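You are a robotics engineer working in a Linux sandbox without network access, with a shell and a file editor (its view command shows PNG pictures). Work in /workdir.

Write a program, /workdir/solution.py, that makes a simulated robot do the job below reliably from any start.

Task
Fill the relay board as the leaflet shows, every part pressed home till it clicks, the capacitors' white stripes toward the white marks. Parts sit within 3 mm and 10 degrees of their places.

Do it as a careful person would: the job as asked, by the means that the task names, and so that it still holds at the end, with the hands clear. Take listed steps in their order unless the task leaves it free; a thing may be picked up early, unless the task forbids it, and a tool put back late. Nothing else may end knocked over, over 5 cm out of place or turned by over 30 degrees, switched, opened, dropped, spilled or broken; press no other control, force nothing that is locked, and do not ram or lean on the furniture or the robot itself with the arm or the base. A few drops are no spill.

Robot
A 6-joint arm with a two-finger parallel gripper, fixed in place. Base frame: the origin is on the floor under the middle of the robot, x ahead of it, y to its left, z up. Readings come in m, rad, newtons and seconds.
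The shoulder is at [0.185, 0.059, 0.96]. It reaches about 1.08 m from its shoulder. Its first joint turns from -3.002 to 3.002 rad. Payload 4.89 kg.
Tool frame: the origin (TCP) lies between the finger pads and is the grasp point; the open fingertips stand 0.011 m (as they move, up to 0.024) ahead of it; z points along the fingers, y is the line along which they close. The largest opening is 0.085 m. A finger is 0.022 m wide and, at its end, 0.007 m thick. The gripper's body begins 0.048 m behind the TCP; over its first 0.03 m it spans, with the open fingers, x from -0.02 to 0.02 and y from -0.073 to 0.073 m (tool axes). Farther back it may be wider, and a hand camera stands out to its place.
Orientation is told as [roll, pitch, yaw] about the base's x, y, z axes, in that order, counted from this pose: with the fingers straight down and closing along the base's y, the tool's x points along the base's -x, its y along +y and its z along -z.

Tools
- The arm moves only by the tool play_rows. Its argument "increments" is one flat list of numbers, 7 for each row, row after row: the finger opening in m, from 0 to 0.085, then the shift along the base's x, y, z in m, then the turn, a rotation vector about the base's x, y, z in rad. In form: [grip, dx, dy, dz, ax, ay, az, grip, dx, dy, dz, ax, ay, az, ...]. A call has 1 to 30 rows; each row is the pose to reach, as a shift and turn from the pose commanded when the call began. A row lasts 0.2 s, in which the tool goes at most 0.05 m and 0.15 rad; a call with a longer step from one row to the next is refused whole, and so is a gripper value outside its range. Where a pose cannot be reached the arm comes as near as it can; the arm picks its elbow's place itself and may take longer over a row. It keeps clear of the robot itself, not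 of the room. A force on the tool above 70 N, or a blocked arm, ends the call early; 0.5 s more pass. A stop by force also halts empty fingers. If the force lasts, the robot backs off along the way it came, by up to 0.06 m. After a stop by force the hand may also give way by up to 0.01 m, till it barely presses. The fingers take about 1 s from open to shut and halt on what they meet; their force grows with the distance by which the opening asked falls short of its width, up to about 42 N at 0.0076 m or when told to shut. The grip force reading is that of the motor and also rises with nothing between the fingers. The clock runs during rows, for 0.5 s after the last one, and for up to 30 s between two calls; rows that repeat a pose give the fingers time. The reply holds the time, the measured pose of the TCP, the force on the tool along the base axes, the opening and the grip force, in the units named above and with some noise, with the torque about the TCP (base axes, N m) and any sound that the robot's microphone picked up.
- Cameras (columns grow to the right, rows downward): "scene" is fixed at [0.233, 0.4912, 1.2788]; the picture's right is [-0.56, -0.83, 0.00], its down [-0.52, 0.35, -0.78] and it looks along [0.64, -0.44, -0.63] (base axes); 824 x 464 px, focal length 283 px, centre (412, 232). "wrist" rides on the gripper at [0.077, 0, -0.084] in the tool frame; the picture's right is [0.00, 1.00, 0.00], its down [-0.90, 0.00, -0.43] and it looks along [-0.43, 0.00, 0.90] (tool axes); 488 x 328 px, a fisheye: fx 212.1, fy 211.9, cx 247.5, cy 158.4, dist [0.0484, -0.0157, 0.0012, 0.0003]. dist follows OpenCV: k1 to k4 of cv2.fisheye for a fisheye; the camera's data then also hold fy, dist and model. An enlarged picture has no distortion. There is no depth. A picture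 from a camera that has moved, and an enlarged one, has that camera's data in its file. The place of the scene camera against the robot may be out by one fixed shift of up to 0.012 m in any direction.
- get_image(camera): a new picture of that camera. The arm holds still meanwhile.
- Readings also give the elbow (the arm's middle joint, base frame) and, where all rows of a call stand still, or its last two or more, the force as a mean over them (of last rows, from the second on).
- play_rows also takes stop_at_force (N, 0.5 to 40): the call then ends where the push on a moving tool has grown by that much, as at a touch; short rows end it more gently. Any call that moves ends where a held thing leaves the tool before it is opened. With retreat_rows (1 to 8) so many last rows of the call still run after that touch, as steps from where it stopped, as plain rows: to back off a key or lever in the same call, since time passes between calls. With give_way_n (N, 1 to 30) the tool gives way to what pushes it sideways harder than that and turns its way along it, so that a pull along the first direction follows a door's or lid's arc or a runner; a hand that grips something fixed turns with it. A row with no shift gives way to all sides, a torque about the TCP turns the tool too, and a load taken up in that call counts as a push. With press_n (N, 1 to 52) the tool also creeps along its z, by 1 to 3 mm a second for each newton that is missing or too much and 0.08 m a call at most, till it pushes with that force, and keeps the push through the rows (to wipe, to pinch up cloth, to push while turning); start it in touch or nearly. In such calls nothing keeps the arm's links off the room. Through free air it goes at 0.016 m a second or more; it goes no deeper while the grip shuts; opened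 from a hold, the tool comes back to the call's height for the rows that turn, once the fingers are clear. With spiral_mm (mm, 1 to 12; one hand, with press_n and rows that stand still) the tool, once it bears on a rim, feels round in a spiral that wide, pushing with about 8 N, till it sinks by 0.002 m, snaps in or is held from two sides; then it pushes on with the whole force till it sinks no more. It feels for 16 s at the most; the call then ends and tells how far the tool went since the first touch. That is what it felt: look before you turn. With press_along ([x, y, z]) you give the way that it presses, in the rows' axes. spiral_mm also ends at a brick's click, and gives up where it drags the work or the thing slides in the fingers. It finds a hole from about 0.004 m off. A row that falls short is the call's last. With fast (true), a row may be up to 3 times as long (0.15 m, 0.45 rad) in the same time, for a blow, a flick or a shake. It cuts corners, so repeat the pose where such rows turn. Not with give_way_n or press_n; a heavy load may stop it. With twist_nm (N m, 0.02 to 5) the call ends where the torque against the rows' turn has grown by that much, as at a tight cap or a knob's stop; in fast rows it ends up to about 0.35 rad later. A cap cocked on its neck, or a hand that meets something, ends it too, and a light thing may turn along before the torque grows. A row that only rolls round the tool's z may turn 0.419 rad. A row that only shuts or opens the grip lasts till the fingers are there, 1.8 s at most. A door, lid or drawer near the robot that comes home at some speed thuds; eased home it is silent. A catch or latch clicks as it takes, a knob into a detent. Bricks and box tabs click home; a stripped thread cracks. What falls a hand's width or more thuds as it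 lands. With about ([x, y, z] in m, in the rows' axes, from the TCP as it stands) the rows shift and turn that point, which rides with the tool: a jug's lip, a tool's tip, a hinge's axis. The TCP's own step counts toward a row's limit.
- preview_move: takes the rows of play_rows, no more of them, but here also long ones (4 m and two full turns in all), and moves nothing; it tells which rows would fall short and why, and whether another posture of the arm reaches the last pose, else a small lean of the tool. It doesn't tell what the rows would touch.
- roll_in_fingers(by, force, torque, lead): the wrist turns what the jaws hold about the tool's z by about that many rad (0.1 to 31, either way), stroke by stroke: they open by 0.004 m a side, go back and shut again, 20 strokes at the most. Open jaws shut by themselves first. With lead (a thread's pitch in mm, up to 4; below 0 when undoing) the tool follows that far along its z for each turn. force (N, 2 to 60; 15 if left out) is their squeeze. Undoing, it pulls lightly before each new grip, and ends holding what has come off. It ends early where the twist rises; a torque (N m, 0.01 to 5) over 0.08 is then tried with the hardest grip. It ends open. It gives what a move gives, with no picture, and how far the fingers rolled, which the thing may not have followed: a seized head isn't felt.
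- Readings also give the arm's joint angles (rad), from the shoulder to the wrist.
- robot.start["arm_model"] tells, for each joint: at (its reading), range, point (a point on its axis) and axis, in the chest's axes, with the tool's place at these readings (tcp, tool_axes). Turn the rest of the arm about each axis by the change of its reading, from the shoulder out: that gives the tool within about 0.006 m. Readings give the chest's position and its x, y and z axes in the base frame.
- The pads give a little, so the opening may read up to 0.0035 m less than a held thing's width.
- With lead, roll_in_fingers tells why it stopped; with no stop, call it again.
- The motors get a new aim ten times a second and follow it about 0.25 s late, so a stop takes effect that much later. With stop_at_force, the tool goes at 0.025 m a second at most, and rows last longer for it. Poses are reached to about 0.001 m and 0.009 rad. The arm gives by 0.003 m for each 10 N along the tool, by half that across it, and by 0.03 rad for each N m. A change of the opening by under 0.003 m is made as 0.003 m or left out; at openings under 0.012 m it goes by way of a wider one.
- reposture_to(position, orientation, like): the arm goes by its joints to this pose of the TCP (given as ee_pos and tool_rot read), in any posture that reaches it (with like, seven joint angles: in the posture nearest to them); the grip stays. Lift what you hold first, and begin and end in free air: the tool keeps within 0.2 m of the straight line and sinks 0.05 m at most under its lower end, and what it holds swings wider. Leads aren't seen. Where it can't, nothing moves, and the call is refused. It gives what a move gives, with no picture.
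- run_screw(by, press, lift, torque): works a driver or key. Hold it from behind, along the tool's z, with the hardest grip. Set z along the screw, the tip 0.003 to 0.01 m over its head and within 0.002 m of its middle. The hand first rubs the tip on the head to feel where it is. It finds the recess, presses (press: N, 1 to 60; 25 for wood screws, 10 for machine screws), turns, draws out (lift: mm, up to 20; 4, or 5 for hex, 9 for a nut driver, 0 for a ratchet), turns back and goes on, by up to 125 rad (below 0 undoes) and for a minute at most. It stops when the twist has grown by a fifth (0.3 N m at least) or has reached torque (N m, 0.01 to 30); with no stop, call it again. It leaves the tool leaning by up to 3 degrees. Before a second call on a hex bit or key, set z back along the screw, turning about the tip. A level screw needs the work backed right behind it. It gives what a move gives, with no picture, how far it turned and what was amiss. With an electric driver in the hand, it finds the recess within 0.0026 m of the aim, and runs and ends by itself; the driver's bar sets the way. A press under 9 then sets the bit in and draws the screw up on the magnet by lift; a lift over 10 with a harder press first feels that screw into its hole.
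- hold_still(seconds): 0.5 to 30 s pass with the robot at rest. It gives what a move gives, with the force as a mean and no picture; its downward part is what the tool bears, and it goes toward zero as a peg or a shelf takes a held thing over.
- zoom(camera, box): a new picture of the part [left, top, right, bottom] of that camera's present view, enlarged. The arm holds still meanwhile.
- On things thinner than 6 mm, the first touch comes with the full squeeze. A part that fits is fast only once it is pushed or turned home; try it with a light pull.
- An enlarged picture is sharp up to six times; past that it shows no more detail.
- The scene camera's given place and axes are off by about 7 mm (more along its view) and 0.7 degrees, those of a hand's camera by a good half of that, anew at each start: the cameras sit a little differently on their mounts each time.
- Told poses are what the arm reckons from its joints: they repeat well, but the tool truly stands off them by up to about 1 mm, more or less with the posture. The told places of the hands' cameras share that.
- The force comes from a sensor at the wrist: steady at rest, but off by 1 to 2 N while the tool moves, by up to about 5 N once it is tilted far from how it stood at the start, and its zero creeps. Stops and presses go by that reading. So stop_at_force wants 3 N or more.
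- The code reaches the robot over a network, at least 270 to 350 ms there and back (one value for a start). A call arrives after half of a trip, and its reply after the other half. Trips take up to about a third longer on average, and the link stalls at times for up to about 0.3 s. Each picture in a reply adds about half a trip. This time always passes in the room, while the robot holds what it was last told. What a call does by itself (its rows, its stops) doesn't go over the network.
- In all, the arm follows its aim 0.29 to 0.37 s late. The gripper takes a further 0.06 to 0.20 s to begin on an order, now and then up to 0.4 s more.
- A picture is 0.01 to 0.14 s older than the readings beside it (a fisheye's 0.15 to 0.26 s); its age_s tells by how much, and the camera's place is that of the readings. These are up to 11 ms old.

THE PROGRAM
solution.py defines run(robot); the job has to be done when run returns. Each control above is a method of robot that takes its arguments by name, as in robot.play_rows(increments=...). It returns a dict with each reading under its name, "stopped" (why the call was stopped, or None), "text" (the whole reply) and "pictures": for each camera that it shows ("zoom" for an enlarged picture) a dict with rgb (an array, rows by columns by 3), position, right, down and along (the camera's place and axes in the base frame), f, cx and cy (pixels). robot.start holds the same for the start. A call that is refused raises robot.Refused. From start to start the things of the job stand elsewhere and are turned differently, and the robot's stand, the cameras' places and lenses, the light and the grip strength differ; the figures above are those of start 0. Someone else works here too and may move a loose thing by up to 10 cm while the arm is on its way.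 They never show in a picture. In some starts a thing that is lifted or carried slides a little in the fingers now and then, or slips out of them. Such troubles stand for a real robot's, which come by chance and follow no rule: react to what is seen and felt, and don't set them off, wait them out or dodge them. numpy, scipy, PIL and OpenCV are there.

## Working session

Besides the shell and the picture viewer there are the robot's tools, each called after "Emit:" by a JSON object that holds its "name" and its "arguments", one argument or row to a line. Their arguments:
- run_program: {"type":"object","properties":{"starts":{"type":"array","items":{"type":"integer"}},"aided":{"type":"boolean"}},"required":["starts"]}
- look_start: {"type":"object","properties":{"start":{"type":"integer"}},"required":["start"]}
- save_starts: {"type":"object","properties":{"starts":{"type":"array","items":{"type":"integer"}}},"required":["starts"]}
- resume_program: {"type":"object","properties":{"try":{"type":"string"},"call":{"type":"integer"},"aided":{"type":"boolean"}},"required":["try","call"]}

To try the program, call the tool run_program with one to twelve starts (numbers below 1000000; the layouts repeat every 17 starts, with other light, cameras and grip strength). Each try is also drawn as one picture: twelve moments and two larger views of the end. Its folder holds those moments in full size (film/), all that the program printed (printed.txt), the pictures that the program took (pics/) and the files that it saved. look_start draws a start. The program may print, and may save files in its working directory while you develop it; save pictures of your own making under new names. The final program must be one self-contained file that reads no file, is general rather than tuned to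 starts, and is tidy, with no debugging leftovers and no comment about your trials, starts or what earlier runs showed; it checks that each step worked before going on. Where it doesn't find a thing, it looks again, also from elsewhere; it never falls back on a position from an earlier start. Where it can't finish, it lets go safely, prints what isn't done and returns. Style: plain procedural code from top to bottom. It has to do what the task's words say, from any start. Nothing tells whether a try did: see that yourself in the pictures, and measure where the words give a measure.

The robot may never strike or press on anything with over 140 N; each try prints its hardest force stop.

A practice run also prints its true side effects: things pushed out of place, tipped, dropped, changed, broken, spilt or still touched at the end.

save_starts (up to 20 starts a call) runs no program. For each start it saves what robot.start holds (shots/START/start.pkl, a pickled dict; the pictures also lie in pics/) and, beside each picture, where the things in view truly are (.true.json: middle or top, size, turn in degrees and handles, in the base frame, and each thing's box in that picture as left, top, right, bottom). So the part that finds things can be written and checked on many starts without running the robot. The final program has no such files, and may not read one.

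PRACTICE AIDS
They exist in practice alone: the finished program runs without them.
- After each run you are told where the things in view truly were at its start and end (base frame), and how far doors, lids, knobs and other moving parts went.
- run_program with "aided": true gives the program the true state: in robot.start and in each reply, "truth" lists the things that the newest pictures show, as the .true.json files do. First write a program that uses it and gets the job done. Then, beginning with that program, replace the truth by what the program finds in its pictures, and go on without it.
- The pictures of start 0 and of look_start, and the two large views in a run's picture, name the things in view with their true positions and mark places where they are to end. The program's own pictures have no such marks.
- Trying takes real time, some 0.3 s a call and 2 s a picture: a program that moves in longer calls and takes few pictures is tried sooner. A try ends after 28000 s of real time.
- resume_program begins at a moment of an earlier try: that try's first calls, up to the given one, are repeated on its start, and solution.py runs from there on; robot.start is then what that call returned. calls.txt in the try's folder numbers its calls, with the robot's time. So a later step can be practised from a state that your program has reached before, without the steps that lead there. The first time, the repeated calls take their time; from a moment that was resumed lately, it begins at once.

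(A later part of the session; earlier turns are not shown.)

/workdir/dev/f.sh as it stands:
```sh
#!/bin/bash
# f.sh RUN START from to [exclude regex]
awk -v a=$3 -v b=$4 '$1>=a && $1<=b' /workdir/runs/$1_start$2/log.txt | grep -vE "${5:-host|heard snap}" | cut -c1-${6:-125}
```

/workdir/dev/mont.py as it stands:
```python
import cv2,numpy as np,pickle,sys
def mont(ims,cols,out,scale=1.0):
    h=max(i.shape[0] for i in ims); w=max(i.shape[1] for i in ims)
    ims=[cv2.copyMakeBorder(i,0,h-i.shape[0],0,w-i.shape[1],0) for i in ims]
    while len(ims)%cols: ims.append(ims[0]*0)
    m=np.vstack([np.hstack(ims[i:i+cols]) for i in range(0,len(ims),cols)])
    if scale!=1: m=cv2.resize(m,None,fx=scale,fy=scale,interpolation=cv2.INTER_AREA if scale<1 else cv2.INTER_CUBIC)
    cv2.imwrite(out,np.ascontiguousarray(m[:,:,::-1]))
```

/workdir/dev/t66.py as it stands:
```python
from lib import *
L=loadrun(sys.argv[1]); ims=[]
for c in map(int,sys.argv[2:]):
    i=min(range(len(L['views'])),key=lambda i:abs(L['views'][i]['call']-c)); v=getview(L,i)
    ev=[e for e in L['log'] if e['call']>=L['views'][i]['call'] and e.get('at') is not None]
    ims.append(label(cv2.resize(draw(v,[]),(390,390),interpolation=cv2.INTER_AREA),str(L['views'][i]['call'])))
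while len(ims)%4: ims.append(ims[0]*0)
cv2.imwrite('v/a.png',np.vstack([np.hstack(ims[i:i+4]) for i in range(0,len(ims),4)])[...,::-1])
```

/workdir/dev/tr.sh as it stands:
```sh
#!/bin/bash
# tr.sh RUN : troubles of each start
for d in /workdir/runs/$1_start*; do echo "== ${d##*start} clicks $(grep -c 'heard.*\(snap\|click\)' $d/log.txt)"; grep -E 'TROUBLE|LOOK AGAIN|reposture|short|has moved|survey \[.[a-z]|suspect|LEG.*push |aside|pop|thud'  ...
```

Emit:
{"name": "run_program", "arguments": {
  "starts": [6006,6023,6008,6009,6010,6011,6012,6013]
}}

```text
start 6006: the program ran to its end; ended at 1863 s after 614 calls; force stops 0; side effects: none; picture: runs/036_start6006/film.png
truly, at the start (base frame, m): orange relay middle [0.847, 0.445, 0.751], turned 167.0 degrees; blue relay middle [0.761, 0.486, 0.751], turned -169.0 degrees; blue relay middle [0.68, 0.282, 0.751], turned -92.0 degrees; orange relay middle [0.915, 0.434, 0.751], turned -65.0 degrees; cream timer module middle [0.962, -0.358, 0.748], turned -100.0 degrees; yellow fuse middle [1.035, 0.348, 0.744], turned 43.0 degrees; green fuse middle [0.874, 0.106, 0.746], turned -2.0 degrees; red fuse middle [0.644, 0.343, 0.744], turned 160.0 degrees; blue fuse middle [0.592, 0.417, 0.744], turned 4.0 degrees; clear fuse cover middle [0.88, 0.305, 0.758], turned -123.0 degrees; purple capacitor middle [0.897, -0.021, 0.752], turned 46.0 degrees; purple capacitor middle [0.887, -0.275, 0.752], turned 96.0 degrees; two-way terminal plug middle [0.629, -0.306, 0.747], turned -176.0 degrees; three-way terminal plug middle [0.699, -0.338, 0.747], turned -85.0 degrees; four-way terminal plug middle [0.836, -0.086, 0.749], turned 180.0 degrees; gold heat sink middle [0.909, -0.173,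 0.751], turned 5.0 degrees
truly, at the end (base frame, m): orange relay middle [0.818, 0.196, 0.779], turned -90.0 degrees; blue relay middle [0.818, 0.15, 0.779], turned -90.0 degrees; blue relay middle [0.818, 0.104, 0.779], turned -90.0 degrees; orange relay middle [0.818, 0.058, 0.779], turned -90.0 degrees; cream timer module middle [0.818, -0.018, 0.78], turned -90.0 degrees; yellow fuse middle [0.75, 0.191, 0.773], turned 90.0 degrees; green fuse middle [0.75, 0.169, 0.773], turned -90.0 degrees; red fuse middle [0.75, 0.147, 0.773], turned -90.0 degrees; blue fuse middle [0.75, 0.125, 0.773], turned -90.0 degrees; clear fuse cover middle [0.75, 0.158, 0.778], turned -90.0 degrees; purple capacitor middle [0.75, 0.067, 0.78], turned -90.0 degrees; purple capacitor middle [0.75, 0.018, 0.78], turned -90.0 degrees; two-way terminal plug middle [0.684, 0.198, 0.77], turned -90.0 degrees; three-way terminal plug middle [0.684, 0.148, 0.77], turned -89.0 degrees; four-way terminal plug middle [0.684, 0.088, 0.77], turned 90.0 degrees; gold heat sink middle [0.75, -0.037, 0.775], turned -90.0 degrees
sim 1863s real 2162s cpu 203s calls 614 mem 304

start 6023: the program ran to its end; ended at 2766 s after 904 calls; force stops 0; side effects: none; picture: runs/036_start6023/film.png
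truly, at the start (base frame, m): orange relay middle [0.847, 0.445, 0.751], turned 167.0 degrees; blue relay middle [0.761, 0.487, 0.751], turned -169.0 degrees; blue relay middle [0.68, 0.282, 0.751], turned -92.0 degrees; orange relay middle [0.915, 0.434, 0.751], turned -65.0 degrees; cream timer module middle [0.962, -0.357, 0.748], turned -100.0 degrees; green fuse middle [0.874, 0.106, 0.746], turned -2.0 degrees; red fuse middle [0.643, 0.343, 0.744], turned 160.0 degrees; blue fuse middle [0.592, 0.417, 0.744], turned 4.0 degrees; clear fuse cover middle [0.88, 0.305, 0.758], turned -123.0 degrees; purple capacitor middle [0.897, -0.021, 0.752], turned 46.0 degrees; purple capacitor middle [0.887, -0.274, 0.752], turned 96.0 degrees; two-way terminal plug middle [0.629, -0.306, 0.747], turned -176.0 degrees; three-way terminal plug middle [0.7, -0.338, 0.747], turned -85.0 degrees; four-way terminal plug middle [0.836, -0.086, 0.749], turned 180.0 degrees; gold heat sink middle [0.909, -0.173, 0.751], turned 5.0 degrees; small red knob middle [0.674, -0.122, 0.749], turned 170.0 degrees
truly, at the end (base frame, m): orange relay middle [0.818, 0.197, 0.779], turned -90.0 degrees; blue relay middle [0.818, 0.151, 0.779], turned -90.0 degrees; blue relay middle [0.818, 0.105, 0.779], turned -90.0 degrees; orange relay middle [0.818, 0.059, 0.779], turned -90.0 degrees; cream timer module middle [0.818, -0.018, 0.78], turned -90.0 degrees; yellow fuse middle [0.75, 0.191, 0.773], turned -90.0 degrees; green fuse middle [0.75, 0.169, 0.773], turned -90.0 degrees; red fuse middle [0.75, 0.147, 0.773], turned -90.0 degrees; blue fuse middle [0.75, 0.125, 0.773], turned -90.0 degrees; clear fuse cover middle [0.75, 0.158, 0.778], turned -90.0 degrees; purple capacitor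 middle [0.75, 0.068, 0.78], turned -90.0 degrees; purple capacitor middle [0.75, 0.018, 0.78], turned -90.0 degrees; two-way terminal plug middle [0.684, 0.198, 0.77], turned -90.0 degrees; three-way terminal plug middle [0.684, 0.148, 0.77], turned -90.0 degrees; four-way terminal plug middle [0.684, 0.088, 0.77], turned 90.0 degrees; gold heat sink middle [0.75, -0.037, 0.775], turned -90.0 degrees
Not done: the orange relay isn't in its socket (it wasn't tried).
sim 2766s real 3244s cpu 438s calls 904 mem 340

start 6008: the program ran to its end; ended at 1534 s after 476 calls; force stops 0; side effects: none; picture: runs/036_start6008/film.png
truly, at the start (base frame, m): orange relay middle [0.729, -0.006, 0.753], turned 0.0 degrees; blue relay middle [0.707, 0.173, 0.751], turned 119.0 degrees; blue relay middle [0.739, 0.416, 0.751], turned -118.0 degrees; orange relay middle [0.655, 0.146, 0.757], turned 135.0 degrees; cream timer module middle [0.585, -0.484, 0.748], turned 141.0 degrees; yellow fuse middle [0.743, 0.248, 0.744], turned -19.0 degrees; green fuse middle [0.751, 0.079, 0.744], turned -42.0 degrees; red fuse middle [0.433, 0.089, 0.744], turned -47.0 degrees; blue fuse middle [0.793, 0.383, 0.744], turned -26.0 degrees; clear fuse cover middle [0.477, 0.24, 0.758], turned -107.0 degrees; purple capacitor middle [0.484, -0.292, 0.752], turned 170.0 degrees; purple capacitor middle [0.799, -0.41, 0.752], turned -68.0 degrees; two-way terminal plug middle [0.779, -0.334, 0.747], turned 116.0 degrees; three-way terminal plug middle [0.534, -0.203, 0.747], turned -154.0 degrees; four-way terminal plug middle [0.701, -0.412, 0.747], turned 2.0 degrees; gold heat sink middle [0.728, -0.209, 0.751], turned 164.0 degrees
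truly, at the end (base frame, m): orange relay middle [0.668, 0.097, 0.779], turned -90.0 degrees; blue relay middle [0.668, 0.051, 0.779], turned -90.0 degrees; blue relay middle [0.668, 0.005, 0.779], turned -90.0 degrees; orange relay middle [0.668, -0.042, 0.779], turned -90.0 degrees; cream timer module middle [0.668, -0.118, 0.78], turned -90.0 degrees; yellow fuse middle [0.6, 0.091, 0.773], turned 90.0 degrees; green fuse middle [0.6, 0.069, 0.773], turned -90.0 degrees; red fuse middle [0.6, 0.047, 0.773], turned -90.0 degrees; blue fuse middle [0.6, 0.025, 0.773], turned -90.0 degrees; clear fuse cover middle [0.6, 0.058, 0.778], turned 90.0 degrees; purple capacitor middle [0.6, -0.032, 0.78], turned -90.0 degrees; purple capacitor middle [0.6, -0.082, 0.78], turned -90.0 degrees; two-way terminal plug middle [0.534, 0.098, 0.77], turned -91.0 degrees; three-way terminal plug middle [0.534, 0.048, 0.771], turned -90.0 degrees; four-way terminal plug middle [0.534, -0.012, 0.77], turned -90.0 degrees; gold heat sink middle [0.6, -0.137, 0.775], turned -91.0 degrees
sim 1534s real 1913s cpu 251s calls 476 mem 301

start 6009: the program ran to its end; ended at 1434 s after 487 calls; force stops 0; side effects: none; picture: runs/036_start6009/film.png
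truly, at the start (base frame, m): orange relay middle [0.639, 0.341, 0.751], turned -138.0 degrees; blue relay middle [0.586, 0.322, 0.751], turned 76.0 degrees; blue relay middle [0.594, 0.184, 0.751], turned 133.0 degrees; orange relay middle [0.755, 0.362, 0.751], turned 159.0 degrees; cream timer module middle [0.594, -0.299, 0.748], turned -155.0 degrees; yellow fuse middle [0.615, 0.117, 0.744], turned -172.0 degrees; green fuse middle [0.753, 0.085, 0.75], turned 90.0 degrees; red fuse middle [0.617, 0.26, 0.744], turned -95.0 degrees; blue fuse middle [0.807, 0.128, 0.744], turned 129.0 degrees; clear fuse cover middle [0.86, 0.202, 0.758], turned -33.0 degrees; purple capacitor middle [0.744, -0.53, 0.752], turned 2.0 degrees; purple capacitor middle [0.837, -0.285, 0.752], turned -21.0 degrees; two-way terminal plug middle [0.814, -0.352, 0.747], turned 16.0 degrees; three-way terminal plug middle [0.827, -0.218, 0.747], turned 6.0 degrees; four-way terminal plug middle [0.631, -0.386, 0.747], turned -44.0 degrees; gold heat sink middle [0.849, -0.049, 0.751], turned -165.0 degrees
truly, at the end (base frame, m): orange relay middle [0.768, -0.092, 0.779], turned -90.0 degrees; blue relay middle [0.768, 0.0, 0.779], turned -90.0 degrees; blue relay middle [0.768, -0.046, 0.779], turned -90.0 degrees; orange relay middle [0.768, 0.046, 0.779], turned -90.0 degrees; cream timer module middle [0.768, -0.168, 0.78], turned -90.0 degrees; yellow fuse middle [0.7, 0.041, 0.773], turned 90.0 degrees; green fuse middle [0.7, 0.019, 0.773], turned -90.0 degrees; red fuse middle [0.7, -0.003, 0.773], turned -90.0 degrees; blue fuse middle [0.7, -0.025, 0.773], turned -90.0 degrees; clear fuse cover middle [0.7, 0.008, 0.778], turned 90.0 degrees; purple capacitor middle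 [0.7, -0.083, 0.78], turned -90.0 degrees; purple capacitor middle [0.7, -0.133, 0.78], turned -90.0 degrees; two-way terminal plug middle [0.634, 0.048, 0.77], turned -90.0 degrees; three-way terminal plug middle [0.634, -0.002, 0.77], turned 90.0 degrees; four-way terminal plug middle [0.634, -0.062, 0.77], turned 90.0 degrees; gold heat sink middle [0.7, -0.187, 0.775], turned -90.0 degrees
sim 1434s real 1694s cpu 134s calls 487 mem 304

start 6010: the program ran to its end; ended at 1771 s after 575 calls; force stops 0; side effects: none; picture: runs/036_start6010/film.png
truly, at the start (base frame, m): orange relay middle [0.715, 0.254, 0.751], turned 165.0 degrees; blue relay middle [0.629, 0.456, 0.751], turned 85.0 degrees; blue relay middle [0.823, 0.369, 0.751], turned -25.0 degrees; orange relay middle [0.847, 0.094, 0.751], turned -171.0 degrees; cream timer module middle [0.887, -0.343, 0.748], turned 30.0 degrees; yellow fuse middle [0.553, 0.414, 0.744], turned 104.0 degrees; green fuse middle [0.589, 0.236, 0.749], turned 180.0 degrees; red fuse middle [0.578, 0.49, 0.744], turned -111.0 degrees; blue fuse middle [0.835, 0.258, 0.744], turned -84.0 degrees; clear fuse cover middle [0.921, 0.452, 0.758], turned 156.0 degrees; purple capacitor middle [0.874, 0.024, 0.752], turned 168.0 degrees; purple capacitor middle [0.59, -0.154, 0.752], turned 3.0 degrees; two-way terminal plug middle [0.713, -0.08, 0.751], turned 88.0 degrees; three-way terminal plug middle [0.608, -0.282, 0.747], turned -10.0 degrees; four-way terminal plug middle [0.637, -0.367, 0.747], turned -46.0 degrees; gold heat sink middle [0.891, -0.202, 0.751], turned -159.0 degrees
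truly, at the end (base frame, m): orange relay middle [0.768, 0.058, 0.779], turned -90.0 degrees; blue relay middle [0.768, 0.104, 0.779], turned -90.0 degrees; blue relay middle [0.768, 0.15, 0.779], turned -90.0 degrees; orange relay middle [0.768, 0.197, 0.779], turned -90.0 degrees; cream timer module middle [0.768, -0.018, 0.78], turned -90.0 degrees; yellow fuse middle [0.7, 0.191, 0.773], turned 90.0 degrees; green fuse middle [0.7, 0.169, 0.773], turned -90.0 degrees; red fuse middle [0.7, 0.147, 0.773], turned -90.0 degrees; blue fuse middle [0.7, 0.125, 0.774], turned -90.0 degrees; clear fuse cover middle [0.7, 0.158, 0.778], turned 90.0 degrees; purple capacitor middle [0.7, 0.017, 0.78], turned -90.0 degrees; purple capacitor middle [0.7, 0.067, 0.78], turned -90.0 degrees; two-way terminal plug middle [0.634, 0.198, 0.77], turned -89.0 degrees; three-way terminal plug middle [0.634, 0.148, 0.77], turned -90.0 degrees; four-way terminal plug middle [0.634, 0.088, 0.771], turned -90.0 degrees; gold heat sink middle [0.7, -0.037, 0.775], turned -90.0 degrees
sim 1771s real 2000s cpu 183s calls 575 mem 303

start 6011: the program ran to its end; ended at 1508 s after 500 calls; force stops 0; side effects: none; picture: runs/036_start6011/film.png
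truly, at the start (base frame, m): orange relay middle [0.524, 0.446, 0.751], turned 157.0 degrees; blue relay middle [0.479, 0.39, 0.751], turned 148.0 degrees; blue relay middle [0.713, 0.472, 0.751], turned 168.0 degrees; orange relay middle [0.563, 0.511, 0.751], turned -141.0 degrees; cream timer module middle [0.76, -0.365, 0.748], turned 116.0 degrees; yellow fuse middle [0.723, 0.244, 0.747], turned 0.0 degrees; green fuse middle [0.664, 0.242, 0.748], turned 90.0 degrees; red fuse middle [0.48, 0.312, 0.744], turned 50.0 degrees; blue fuse middle [0.878, 0.343, 0.744], turned 156.0 degrees; clear fuse cover middle [0.752, 0.37, 0.758], turned 177.0 degrees; purple capacitor middle [0.526, -0.165, 0.752], turned -177.0 degrees; purple capacitor middle [0.497, -0.138, 0.752], turned 77.0 degrees; two-way terminal plug middle [0.739, -0.048, 0.747], turned 172.0 degrees; three-way terminal plug middle [0.79, -0.209, 0.747], turned -22.0 degrees; four-way terminal plug middle [0.759, -0.274, 0.747], turned -73.0 degrees; gold heat sink middle [0.502, -0.313, 0.751], turned -37.0 degrees
truly, at the end (base frame, m): orange relay middle [0.668, 0.058, 0.779], turned -90.0 degrees; blue relay middle [0.668, 0.15, 0.779], turned -90.0 degrees; blue relay middle [0.668, 0.104, 0.779], turned -90.0 degrees; orange relay middle [0.668, 0.196, 0.779], turned -90.0 degrees; cream timer module middle [0.668, -0.018, 0.78], turned -90.0 degrees; yellow fuse middle [0.6, 0.191, 0.773], turned 90.0 degrees; green fuse middle [0.6, 0.169, 0.773], turned -90.0 degrees; red fuse middle [0.6, 0.147, 0.774], turned -90.0 degrees; blue fuse middle [0.6, 0.125, 0.773], turned -90.0 degrees; clear fuse cover middle [0.6, 0.158, 0.778], turned 90.0 degrees; purple capacitor middle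 [0.6, 0.067, 0.78], turned -90.0 degrees; purple capacitor middle [0.6, 0.018, 0.78], turned -90.0 degrees; two-way terminal plug middle [0.534, 0.198, 0.77], turned -90.0 degrees; three-way terminal plug middle [0.534, 0.148, 0.77], turned -90.0 degrees; four-way terminal plug middle [0.534, 0.088, 0.771], turned 90.0 degrees; gold heat sink middle [0.6, -0.037, 0.775], turned -90.0 degrees
sim 1508s real 1740s cpu 157s calls 500 mem 302

start 6012: the program ran to its end; ended at 1441 s after 483 calls; force stops 0; side effects: none; picture: runs/036_start6012/film.png
truly, at the start (base frame, m): orange relay middle [0.756, 0.407, 0.751], turned -87.0 degrees; blue relay middle [0.801, 0.371, 0.751], turned 2.0 degrees; blue relay middle [0.598, 0.501, 0.751], turned -24.0 degrees; orange relay middle [0.787, 0.27, 0.751], turned -98.0 degrees; cream timer module middle [0.622, -0.369, 0.748], turned 60.0 degrees; yellow fuse middle [0.504, 0.431, 0.744], turned 169.0 degrees; green fuse middle [0.535, 0.288, 0.744], turned -15.0 degrees; red fuse middle [0.52, 0.375, 0.744], turned -25.0 degrees; blue fuse middle [0.802, 0.125, 0.744], turned 12.0 degrees; clear fuse cover middle [0.905, 0.388, 0.758], turned 78.0 degrees; purple capacitor middle [0.817, 0.077, 0.752], turned -152.0 degrees; purple capacitor middle [0.806, -0.192, 0.752], turned -72.0 degrees; two-way terminal plug middle [0.538, -0.137, 0.747], turned 8.0 degrees; three-way terminal plug middle [0.87, -0.181, 0.747], turned 153.0 degrees; four-way terminal plug middle [0.532, -0.321, 0.747], turned 59.0 degrees; gold heat sink middle [0.79, -0.129, 0.751], turned 71.0 degrees
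truly, at the end (base frame, m): orange relay middle [0.718, 0.059, 0.779], turned -90.0 degrees; blue relay middle [0.718, 0.104, 0.779], turned -90.0 degrees; blue relay middle [0.718, 0.15, 0.779], turned -90.0 degrees; orange relay middle [0.718, 0.197, 0.779], turned -90.0 degrees; cream timer module middle [0.718, -0.018, 0.78], turned -90.0 degrees; yellow fuse middle [0.65, 0.191, 0.774], turned -90.0 degrees; green fuse middle [0.65, 0.169, 0.773], turned -90.0 degrees; red fuse middle [0.65, 0.147, 0.773], turned -90.0 degrees; blue fuse middle [0.65, 0.125, 0.773], turned -90.0 degrees; clear fuse cover middle [0.65, 0.158, 0.778], turned -90.0 degrees; purple capacitor middle [0.65, 0.018, 0.78], turned -90.0 degrees; purple capacitor middle [0.65, 0.067, 0.78], turned -90.0 degrees; two-way terminal plug middle [0.584, 0.198, 0.77], turned -90.0 degrees; three-way terminal plug middle [0.584, 0.148, 0.77], turned -90.0 degrees; four-way terminal plug middle [0.584, 0.088, 0.771], turned 90.0 degrees; gold heat sink middle [0.65, -0.037, 0.775], turned -90.0 degrees
sim 1441s real 1677s cpu 138s calls 483 mem 306

start 6013: the program ran to its end; ended at 2598 s after 842 calls; force stops 0; side effects: none; picture: runs/036_start6013/film.png
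truly, at the start (base frame, m): orange relay middle [0.753, 0.471, 0.751], turned 145.0 degrees; blue relay middle [0.6, 0.301, 0.751], turned 60.0 degrees; blue relay middle [0.899, 0.095, 0.751], turned 66.0 degrees; orange relay middle [0.822, 0.455, 0.751], turned -106.0 degrees; cream timer module middle [0.792, -0.397, 0.748], turned 68.0 degrees; yellow fuse middle [0.651, 0.385, 0.744], turned -141.0 degrees; green fuse middle [0.858, 0.265, 0.744], turned 78.0 degrees; red fuse middle [0.594, 0.267, 0.744], turned 81.0 degrees; blue fuse middle [0.901, 0.156, 0.744], turned -80.0 degrees; clear fuse cover middle [0.929, 0.32, 0.758], turned -67.0 degrees; purple capacitor middle [0.621, 0.076, 0.753], turned -164.0 degrees; purple capacitor middle [0.957, -0.353, 0.752], turned 1.0 degrees; two-way terminal plug middle [0.877, -0.123, 0.747], turned -53.0 degrees; three-way terminal plug middle [0.878, -0.4, 0.747], turned 96.0 degrees; four-way terminal plug middle [0.666, -0.168, 0.747], turned 176.0 degrees; gold heat sink middle [0.894, -0.208, 0.751], turned -179.0 degrees
truly, at the end (base frame, m): orange relay middle [0.818, 0.146, 0.779], turned -90.0 degrees; blue relay middle [0.818, 0.1, 0.779], turned -90.0 degrees; blue relay middle [0.818, 0.054, 0.779], turned -90.0 degrees; orange relay middle [0.818, 0.008, 0.779], turned -90.0 degrees; cream timer module middle [0.818, -0.068, 0.78], turned -90.0 degrees; yellow fuse middle [0.75, 0.141, 0.774], turned -90.0 degrees; green fuse middle [0.75, 0.119, 0.773], turned -90.0 degrees; red fuse middle [0.75, 0.097, 0.773], turned -90.0 degrees; blue fuse middle [0.75, 0.075, 0.773], turned -90.0 degrees; clear fuse cover middle [1.037, 0.241, 0.758], turned -69.0 degrees; purple capacitor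 middle [0.75, 0.018, 0.78], turned -90.0 degrees; purple capacitor middle [0.75, -0.033, 0.78], turned -90.0 degrees; two-way terminal plug middle [0.684, 0.148, 0.771], turned 90.0 degrees; three-way terminal plug middle [0.684, 0.097, 0.77], turned -90.0 degrees; four-way terminal plug middle [0.683, 0.038, 0.771], turned 90.0 degrees; gold heat sink middle [0.75, -0.087, 0.775], turned -90.0 degrees
Not done: the fuse cover isn't in its socket (there is no room for a grip).
sim 2598s real 2778s cpu 336s calls 842 mem 313
```

```bash
cd /workdir; dev/tr.sh 036 | cut -c1-150; grep -n "heard" runs/036_start6023/log.txt | grep -v "heard snap$"
```

```text
== 6006 clicks 18
98 TROUBLE blue relay it slipped out of the fingers 
105 suspect blue relay 1.67 [-189.53 -69.93 11.23]
166 TROUBLE orange relay it slipped out of the fingers 
174 suspect orange relay 1.82 [-440.37 20.73 12.02]
219 LEG fuse cover aside 0.00 False 0.00
233 LEG yellow fuse push 68.69 False 0.00
244 LEG yellow fuse push 76.50 True 0.00
398 TROUBLE heat sink it doesn't click; it may be upside down 
548 TROUBLE 2-way plug the fingers didn't close on it 
559 suspect 2-way plug 1.99 [463.11 -101.10 8.11]
== 6008 clicks 18
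225 TROUBLE heat sink it is no longer where it was 
237 suspect heat sink 1.62 [274.09 131.74 11.04]
247 TROUBLE heat sink the fingers didn't get down to it 
== 6009 clicks 18
338 TROUBLE red knob it slipped out of the fingers 
345 suspect red knob 2.22 [229.87 -124.63 10.71]
373 TROUBLE red knob it doesn't click; it may be upside down 
== 6010 clicks 18
160 TROUBLE yellow fuse the fingers didn't close on it 
171 suspect yellow fuse 2.01 [-259.73 -133.18 6.22]
181 TROUBLE yellow fuse it slipped out of the fingers 
188 suspect yellow fuse 2.11 [-231.09 -79.72 5.05]
460 TROUBLE red knob it doesn't sit in the fingers as it should 
503 LEG 2-way plug push 73.99 False 0.00
== 6011 clicks 18
340 TROUBLE timer it slipped out of the fingers 
347 suspect timer 1.65 [412.25 113.32 8.24]
== 6012 clicks 18
264 TROUBLE heat sink it doesn't click; it may be upside down 
313 TROUBLE capacitor the fingers didn't get down to it 
== 6013 clicks 17
236 suspect fuse cover 1.57 [-308.61 257.26 18.56]
249 TROUBLE fuse cover the fingers didn't close on it 
261 TROUBLE fuse cover the fingers didn't close on it 
275 TROUBLE fuse cover the fingers didn't close on it 
276 LOOK AGAIN
296 has moved fuse cover [2.68 -14.94 0.13]
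308 TROUBLE fuse cover the fingers didn't close on it 
322 TROUBLE fuse cover the fingers didn't close on it 
334 TROUBLE fuse cover the fingers didn't close on it 
336 LOOK AGAIN
356 has moved fuse cover [7.37 -13.32 1.71]
365 suspect fuse cover 1.58 [-209.24 288.16 19.51]
367 suspect fuse cover 0.82 [-233.94 278.18 18.92]
373 TROUBLE fuse cover there is no room for a grip 
384 suspect fuse cover 1.57 [-209.94 287.35 19.61]
386 suspect fuse cover 0.82 [-234.83 278.02 19.36]
392 TROUBLE fuse cover there is no room for a grip 
403 suspect fuse cover 1.55 [-209.62 287.37 19.38]
405 suspect fuse cover 0.82 [-234.35 278.14 18.80]
411 TROUBLE fuse cover there is no room for a grip 
454 TROUBLE capacitor it slipped out of the fingers 
461 suspect capacitor 1.55 [-14.00 -44.08 28.50]
540 TROUBLE timer it slipped out of the fingers 
547 suspect timer 1.60 [439.54 40.90 8.28]
601 TROUBLE red knob it doesn't sit in the fingers as it should 
721 suspect fuse cover 1.67 [-211.83 286.94 18.15]
723 suspect fuse cover 0.84 [-234.49 278.35 18.92]
729 TROUBLE fuse cover there is no room for a grip 
740 suspect fuse cover 1.67 [-211.44 287.38 18.17]
742 suspect fuse cover 0.84 [-233.77 279.01 17.92]
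747 TROUBLE fuse cover there is no room for a grip 
757 suspect fuse cover 1.65 [-209.53 288.55 19.88]
759 suspect fuse cover 0.85 [-233.80 278.70 18.39]
764 TROUBLE fuse cover there is no room for a grip 
765 LOOK AGAIN
795 suspect fuse cover 1.64 [-209.55 288.24 19.91]
797 suspect fuse cover 0.83 [-234.58 277.83 19.67]
803 TROUBLE fuse cover there is no room for a grip 
814 suspect fuse cover 1.64 [-211.58 287.39 18.18]
816 suspect fuse cover 0.82 [-233.85 279.03 18.17]
821 TROUBLE fuse cover there is no room for a grip 
831 suspect fuse cover 1.65 [-209.65 288.44 19.64]
833 suspect fuse cover 0.82 [-234.06 278.35 19.08]
839 TROUBLE fuse cover there is no room for a grip 
== 6023 clicks 27
158 TROUBLE orange relay it didn't go in 
159 heard pop
175 TROUBLE orange relay it is no longer where it was 
186 suspect orange relay 1.98 [-542.52 18.53 11.45]
204 LOOK AGAIN
224 has moved orange relay [1.20 7.32 -15.15]
237 heard pop
258 heard pop
279 heard pop
286 LOOK AGAIN
306 has moved blue relay [-1.98 -27.97 -14.92]
320 heard pop
336 LEG fuse cover aside 0.00 False 0.00
341 TROUBLE yellow fuse it slipped out of the fingers 
353 suspect fuse cover 0.52 [-208.88 -63.65 23.08]
361 LEG yellow fuse push 68.56 False 0.00
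372 LEG yellow fuse push 77.84 True 0.00
547 TROUBLE fuse cover it doesn't click; it may be upside down 
608 TROUBLE heat sink it doesn't click; it may be upside down 
812 heard pop
833 heard pop
840 LOOK AGAIN
860 has moved orange relay [1.31 -5.75 -16.50]
875 heard pop
896 heard pop
70:159 heard pop
98:237 heard pop
111:258 heard pop
124:279 heard pop
139:320 heard pop
389:812 heard pop
402:833 heard pop
419:875 heard pop
432:896 heard pop
```

View /workdir/runs/036_start6013/film.png

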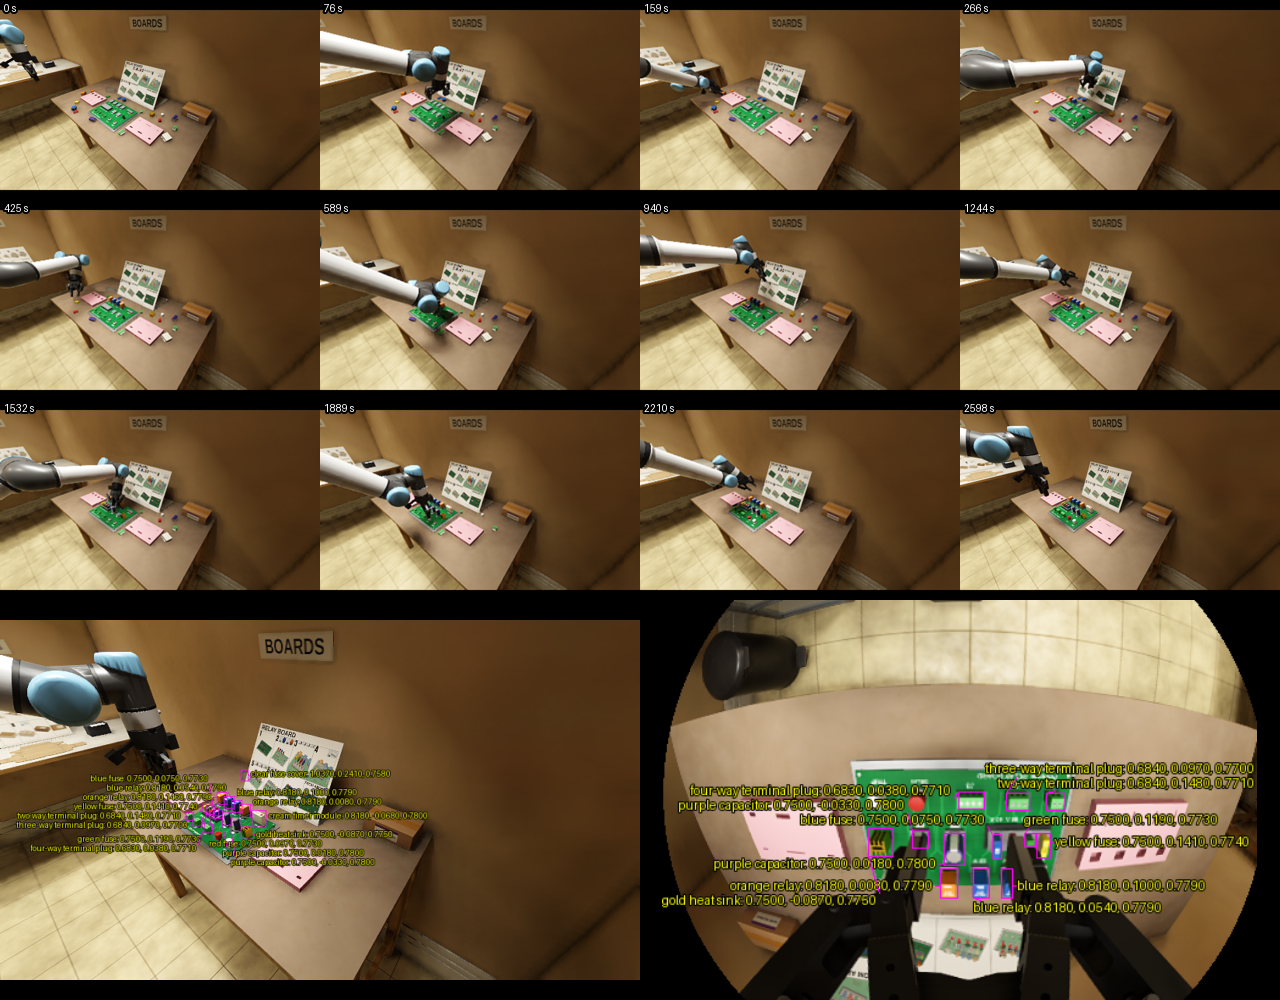

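```bash
cd /workdir && dev/f.sh 036 6013 215 375 | cut -c1-120; echo; dev/f.sh 036 6023 118 262 "host" | cut -c1-120
```

```text
216 gripped 29.00 29.20 [1.70 0.90 0.10] [-0.29 0.34 0.01 0.14 0.07 -0.14]
219 hold [0.71] [0.47 -0.04 -0.14 0.00 0.16 -0.02]
221 tried [-0.28 0.21 6.73] [2.40 1.70 2.80] False 0
222 pushed [-0.03 0.20 -0.04] [-0.90 2.30 20.40] False 1
223 relaxed [1.00 2.30 5.20]
230 examine fuse cover 2 -0.56 0.02 0.09
236 suspect fuse cover 1.57 [-308.61 257.26 18.56]
242 examine fuse cover 2 1.11 0.25 0.69
242 LEG fuse cover table 45.00 True 84.94
245 before grip 0.61 [-0.04 -0.17 0.23 -0.14 -0.21 0.37]
247 gripped 40.90 0.00 [-1.50 0.20 6.30] [-1.51 0.05 -2.96 -0.27 -0.18 -0.03]
249 TROUBLE fuse cover the fingers didn't close on it 
255 examine fuse cover 2 0.99 0.19 0.71
255 LEG fuse cover table 45.00 False 84.94
257 before grip 0.74 [0.05 0.19 0.24 0.65 0.23 -0.22]
259 gripped 40.90 0.00 [-1.40 0.10 4.30] [1.83 -0.22 -2.80 0.12 0.12 -0.26]
261 TROUBLE fuse cover the fingers didn't close on it 
268 examine fuse cover 2 1.07 0.27 0.68
268 LEG fuse cover table 45.00 True 84.94
271 before grip 0.63 [0.30 -0.32 -0.03 -0.00 0.26 -0.28]
273 gripped 40.90 0.00 [-2.40 1.30 6.90] [-2.57 0.56 -4.78 -0.20 0.01 -0.15]
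275 TROUBLE fuse cover the fingers didn't close on it 
276 LOOK AGAIN
296 has moved fuse cover [2.68 -14.94 0.13]
302 examine fuse cover 2 0.80 0.15 0.58
302 LEG fuse cover table 45.00 False 84.94
304 before grip 0.55 [0.46 0.59 -0.07 0.70 0.63 -0.61]
306 gripped 40.90 0.00 [-2.30 1.40 9.00] [2.93 -1.41 -5.79 0.09 0.39 0.33]
308 TROUBLE fuse cover the fingers didn't close on it 
315 examine fuse cover 2 0.81 0.15 0.57
315 LEG fuse cover table 45.00 True 84.94
318 before grip 0.41 [0.32 -0.33 -0.24 -0.34 -0.91 1.33]
320 stopped stopped in row 1: the held thing left the tool; the commanded pose is now the measured one
320 gripped 40.90 0.00 [0.70 -0.80 0.40] [-3.61 1.48 -6.33 -0.33 0.06 0.07]
322 TROUBLE fuse cover the fingers didn't close on it 
328 examine fuse cover 2 1.01 0.21 0.68
328 LEG fuse cover table 60.00 False 85.00
330 before grip 0.65 [0.69 0.26 -0.09 0.58 -0.04 -0.23]
332 gripped 40.90 0.00 [0.70 -0.20 2.90] [0.96 0.39 -1.41 0.13 0.28 0.05]
334 TROUBLE fuse cover the fingers didn't close on it 
336 LOOK AGAIN
356 has moved fuse cover [7.37 -13.32 1.71]
365 suspect fuse cover 1.58 [-209.24 288.16 19.51]
367 suspect fuse cover 0.82 [-233.94 278.18 18.92]
373 examine fuse cover 2 0.96 0.25 0.67
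373 TROUBLE fuse cover there is no room for a grip 

118 examine orange relay 2 1.35 0.16 0.80
118 LEG orange relay table 90.00 False 54.80
120 before grip 0.83 [0.34 -0.41 0.20 0.16 0.07 0.01]
122 gripped 42.80 42.90 [-0.60 -0.10 0.30] [0.09 0.01 0.01 -0.06 -0.12 0.07]
124 laid 0.55 [1.60 0.80 0.90]
132 examine orange relay 2 1.40 0.22 0.80
132 LEG orange relay socket 50.00 False 39.90
135 before grip 0.82 [0.43 0.03 -0.12 -0.32 0.33 -0.04]
137 gripped 27.90 28.10 [-0.20 0.30 -0.40] [-0.20 -0.00 -0.36 -0.23 0.31 -0.13]
139 heard snap
140 hold [0.29 0.40 0.42] [-2.05 0.04 0.37 0.00 -0.42 -0.00]
142 tried [-0.86 -0.02 21.59] [-4.10 -0.50 1.70] True 0
143 lifted False [-7.80 0.60 16.10]
145 hold [0.40 0.40 0.50] [4.08 -0.35 -0.91 0.05 9.97 0.00]
147 tried [4.12 -0.02 16.26] [-5.70 -0.70 1.40] True 0
148 lifted False [-2.80 -0.70 2.10]
150 hold [0.37 0.63] [-1.40 -0.32 -0.30 0.04 0.82 0.00]
152 tried [1.45 -0.63 16.10] [-4.00 -1.20 2.70] True 0
153 lifted False [-5.20 -2.20 2.90]
155 hold [0.64] [0.16 -0.11 0.03 0.03 -0.09 0.00]
157 tried [2.97 -0.63 16.15] [-4.40 -1.20 2.90] True 0
158 lifted False [-5.80 -2.00 5.70]
158 TROUBLE orange relay it didn't go in 
159 heard pop
161 laid 3.80 [-1.00 0.70 0.60]
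168 examine orange relay 2 1.16 0.05 0.72
170 examine orange relay 3 1.20 0.05 0.70
172 examine orange relay 4 1.12 0.12 0.72
172 LEG orange relay table 90.00 False 39.90
175 before grip 0.05 [-0.01 0.02 0.01 -0.02 -0.01 0.01]
175 TROUBLE orange relay it is no longer where it was 
180 examine orange relay 2 -0.18 0.00 0.01
186 suspect orange relay 1.98 [-542.52 18.53 11.45]
190 examine orange relay 2 1.05 0.17 0.70
190 LEG orange relay socket 50.00 False 39.90
193 before grip 0.81 [0.44 0.01 -0.21 -0.21 0.20 -0.03]
195 gripped 27.90 28.10 [0.50 1.10 0.70] [-0.36 -0.09 -0.42 0.03 -0.03 -0.15]
198 hold [0.67] [0.16 -0.03 -0.00 0.01 -0.29 -0.00]
200 tried [0.06 -0.15 4.88] [-6.40 -0.50 9.10] False 0
201 heard snap
201 pushed [0.26 -0.21 0.22] [-6.40 2.50 18.70] False 1
202 relaxed [-2.80 0.70 4.10]
204 LOOK AGAIN
224 has moved orange relay [1.20 7.32 -15.15]
228 examine orange relay 2 1.20 0.04 0.78
230 examine orange relay 3 1.19 0.05 0.79
232 examine orange relay 4 1.21 0.05 0.78
232 LEG orange relay socket 0.00 False 34.00
234 before grip 0.74 [0.13 0.25 0.30 0.01 0.14 0.12]
236 gripped 22.00 21.80 [0.90 1.00 0.50] [-0.30 0.21 -0.25 -0.15 0.18 -0.00]
237 heard pop
238 hold [0.66] [0.04 0.21 0.14 -0.13 -0.01 0.02]
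240 tried [-0.01 0.33 5.56] [-0.60 -0.20 7.50] False 0
241 heard snap
241 pushed [-0.21 0.28 -0.64] [-2.90 1.30 14.40] False 1
242 relaxed [0.40 1.30 2.70]
248 examine blue relay 2 1.04 0.05 0.79
250 examine blue relay 3 1.12 0.05 0.79
252 examine blue relay 4 1.11 0.05 0.79
252 LEG blue relay socket 0.00 False 34.00
255 before grip 0.81 [0.00 -0.38 0.05 0.42 -0.01 0.10]
257 gripped 22.00 21.80 [0.40 0.70 -0.40] [-0.36 0.03 0.25 0.06 -0.09 -0.07]
258 heard pop
259 hold [0.64] [-0.03 0.11 0.06 0.15 -0.01 0.00]
261 tried [0.06 -0.02 5.94] [-3.10 0.40 9.70] False 0
262 heard snap
262 pushed [0.06 -0.18 0.24] [-4.80 0.40 16.80] False 1
```

```bash
cd /workdir && export OMP_NUM_THREADS=1 OPENBLAS_NUM_THREADS=1; python3 dev/t66.py 036_start6013 238 241 246 258 272 305 319 331; ls -la v/a.png
```

```text
-rw-r--r-- 1 agent agent 1544217 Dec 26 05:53 v/a.png
```

View /workdir/v/a.png

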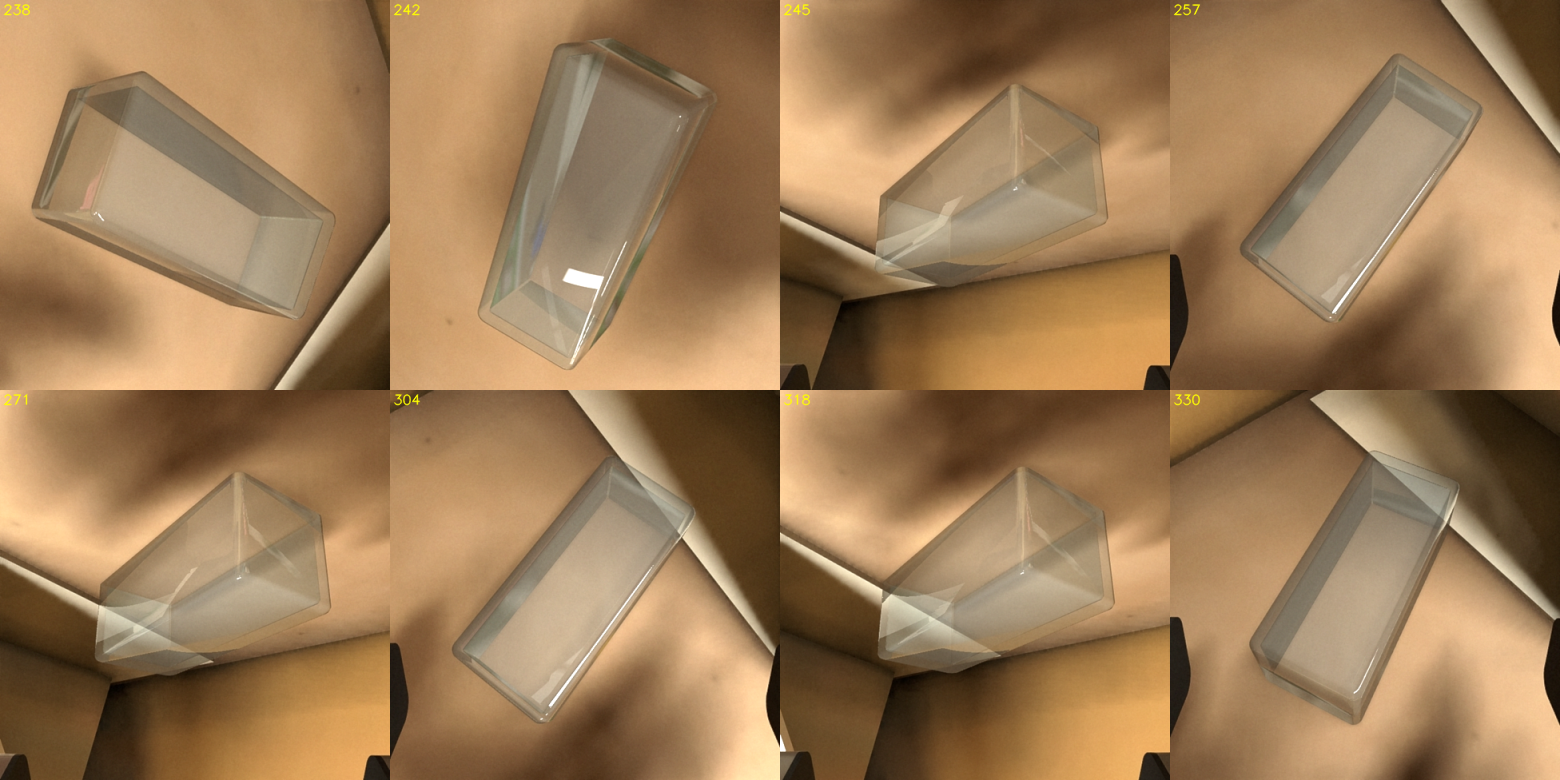

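```bash
cd /workdir; grep -h "heard" runs/0[23]*/log.txt | cut -d' ' -f2- | sort | uniq -c; grep -l "heard pop" runs/*/log.txt; dev/f.sh 036 6023 100 160 "XXX" | tail -22 | cut -c1-130; sed -n '134,143p' runs/036_start6023/calls.txt
```

```text
      9 heard pop
   1377 heard snap
      1 heard thud
runs/016_start16/log.txt
runs/036_start6023/log.txt
132 LEG orange relay socket 50.00 False 39.90
135 before grip 0.82 [0.43 0.03 -0.12 -0.32 0.33 -0.04]
137 gripped 27.90 28.10 [-0.20 0.30 -0.40] [-0.20 -0.00 -0.36 -0.23 0.31 -0.13]
139 heard snap
140 hold [0.29 0.40 0.42] [-2.05 0.04 0.37 0.00 -0.42 -0.00]
141 host 0.48 [-0.14 0.26 0.36 -0.02 0.04 0.88]
142 tried [-0.86 -0.02 21.59] [-4.10 -0.50 1.70] True 0
143 lifted False [-7.80 0.60 16.10]
145 hold [0.40 0.40 0.50] [4.08 -0.35 -0.91 0.05 9.97 0.00]
146 host 0.52 [0.02 -0.06 0.14 -0.03 -0.00 0.99]
147 tried [4.12 -0.02 16.26] [-5.70 -0.70 1.40] True 0
148 lifted False [-2.80 -0.70 2.10]
150 hold [0.37 0.63] [-1.40 -0.32 -0.30 0.04 0.82 0.00]
151 host 0.56 [-0.03 0.16 0.06 -0.05 -0.05 -1.28]
152 tried [1.45 -0.63 16.10] [-4.00 -1.20 2.70] True 0
153 lifted False [-5.20 -2.20 2.90]
155 hold [0.64] [0.16 -0.11 0.03 0.03 -0.09 0.00]
156 host 0.55 [0.22 0.26 0.20 -0.04 -0.01 0.41]
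157 tried [2.97 -0.63 16.15] [-4.40 -1.20 2.90] True 0
158 lifted False [-5.80 -2.00 5.70]
158 TROUBLE orange relay it didn't go in 
159 heard pop
134 431.3 s play_rows
135 431.7 s zoom
136 436.0 s play_rows
137 437.7 s play_rows
138 444.3 s play_rows
139 447.8 s play_rows
140 448.1 s zoom
141 449.7 s zoom
142 452.2 s play_rows
143 453.8 s play_rows
```

```bash
cd /workdir && export OMP_NUM_THREADS=1 OPENBLAS_NUM_THREADS=1; grep -n "def loadrun" -A22 dev/lib.py; grep -n "def setstate\|def restore\|def getview" -A12 dev/lib.py | head -50; grep -n "def fingertip" -A8 src/*.py; grep -n "def finger_poses" -A10 src/*.py; python3 dev/t66.py 036_start6023 135 140 141 145 146 150 155 156
```

```text
76:def loadrun(name):
77-    L=pickle.load(open(f'/workdir/runs/{name}/log.pkl','rb')); L['name']=name; L['pics']=sorted(glob.glob(f'/workdir/runs/{name}/pics/*_zoom.png'),key=lambda f:int(f.split('/')[-1].split('_')[0])); setstate(L['state']); return L
78-def setstate(S):
79-    if not world.parts: world.parts=leaflet_parts()
80-    world.board,world.foams,world.leaflet,cameras.mount,cameras.white=S['board'],S['foams'],S['leaflet'],S['mount'],S['white']; world.table=S.get('table',S['board'])
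81-    for p,(at,ex,home) in zip(world.parts,S['parts']): p.at,p.last_seen,p.home=at,ex,home
82-    arm.held=None if S['held'] is None else world.parts[S['held']]; arm.aim=S['aim']; arm.opening=S['opening']
83-def getview(L,i):
84-    d=L['views'][i]; rgb=cv2.imread(L['pics'][i])[...,::-1].copy()
85-    return Record(rgb=rgb,smooth=cv2.GaussianBlur(rgb.astype(np.float32),(0,0),0.8),camera=d['tool']@cameras.mount,tool=d['tool'],f=d['f'],centre=d['centre'],source='wrist',maps={},hand=[(FINGER,a) for a in finger_poses(d['tool'],d['width'])],width=d['width'])
86-def label(im,t): cv2.putText(im,t,(3,14),0,0.45,(255,255,0),1,cv2.LINE_AA); return im
87-TNAMES={'clear fuse cover':'fuse cover','gold heat sink':'heat sink','purple capacitor':'capacitor','cream timer module':'timer','two-way terminal plug':'2-way plug','three-way terminal plug':'3-way plug','four-way terminal plug':'4-way plug','small red knob':'red knob','small white knob':'white knob'}
88-def truth_of(L,i,p,near):
89-    T=[t for t in L['views'][i].get('truth') or [] if TNAMES.get(t['name'],t['name'])==p.name]
90-    return min(T,key=lambda t:np.linalg.norm(np.array(t['centre'])*1e3-near)) if T else None
91-def holds(run,starts=(0,1,2,3,5,6,9,16)):
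92-    for s in starts:
93-        L=loadrun(f'{run}_start{s}'); first=False
94-        for e in L['log']:
95-            if e['txt'].startswith('LEG'): first=True; leg=e['txt']
96-            if e['txt'].startswith('hold'):
97-                setstate(e['state']); e['first'],e['leg'],e['s']=first,leg,s; first=False; yield L,e,arm.held
98-def event(L,start,call=0): return next(e for e in L['log'] if e['call']>=call and e['txt'].startswith(start))
78:def setstate(S):
79-    if not world.parts: world.parts=leaflet_parts()
80-    world.board,world.foams,world.leaflet,cameras.mount,cameras.white=S['board'],S['foams'],S['leaflet'],S['mount'],S['white']; world.table=S.get('table',S['board'])
81-    for p,(at,ex,home) in zip(world.parts,S['parts']): p.at,p.last_seen,p.home=at,ex,home
82-    arm.held=None if S['held'] is None else world.parts[S['held']]; arm.aim=S['aim']; arm.opening=S['opening']
83:def getview(L,i):
84-    d=L['views'][i]; rgb=cv2.imread(L['pics'][i])[...,::-1].copy()
85-    return Record(rgb=rgb,smooth=cv2.GaussianBlur(rgb.astype(np.float32),(0,0),0.8),camera=d['tool']@cameras.mount,tool=d['tool'],f=d['f'],centre=d['centre'],source='wrist',maps={},hand=[(FINGER,a) for a in finger_poses(d['tool'],d['width'])],width=d['width'])
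86-def label(im,t): cv2.putText(im,t,(3,14),0,0.45,(255,255,0),1,cv2.LINE_AA); return im
87-TNAMES={'clear fuse cover':'fuse cover','gold heat sink':'heat sink','purple capacitor':'capacitor','cream timer module':'timer','two-way terminal plug':'2-way plug','three-way terminal plug':'3-way plug','four-way terminal plug':'4-way plug','small red knob':'red knob','small white knob':'white knob'}
88-def truth_of(L,i,p,near):
89-    T=[t for t in L['views'][i].get('truth') or [] if TNAMES.get(t['name'],t['name'])==p.name]
90-    return min(T,key=lambda t:np.linalg.norm(np.array(t['centre'])*1e3-near)) if T else None
91-def holds(run,starts=(0,1,2,3,5,6,9,16)):
92-    for s in starts:
93-        L=loadrun(f'{run}_start{s}'); first=False
94-        for e in L['log']:
95-            if e['txt'].startswith('LEG'): first=True; leg=e['txt']
src/c_rig.py:12:def fingertip(opening):
src/c_rig.py-13-    """How far the fingertips stand ahead of the TCP."""
src/c_rig.py-14-    return np.sqrt(57.5 ** 2 - (opening / 2 - 5.7) ** 2) - 33
src/c_rig.py-15-
src/c_rig.py-16-
src/c_rig.py-17-def finger_poses(tools, opening):
src/c_rig.py-18-    """Poses of the two fingers, each with its origin at the inner edge of its tip."""
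src/c_rig.py-19-    offset = np.stack(np.broadcast_arrays(0, opening / 2, fingertip(opening), 1), -1)[..., None]
src/c_rig.py-20-    fingers = [tools * [1, 1, 1, 1], tools * [-1, -1, 1, 1]]
src/c_rig.py:17:def finger_poses(tools, opening):
src/c_rig.py-18-    """Poses of the two fingers, each with its origin at the inner edge of its tip."""
src/c_rig.py-19-    offset = np.stack(np.broadcast_arrays(0, opening / 2, fingertip(opening), 1), -1)[..., None]
src/c_rig.py-20-    fingers = [tools * [1, 1, 1, 1], tools * [-1, -1, 1, 1]]
src/c_rig.py-21-    for finger in fingers:
src/c_rig.py-22-        finger[..., 3:] = finger @ offset
src/c_rig.py-23-    return fingers
src/c_rig.py-24-
src/c_rig.py-25-
```

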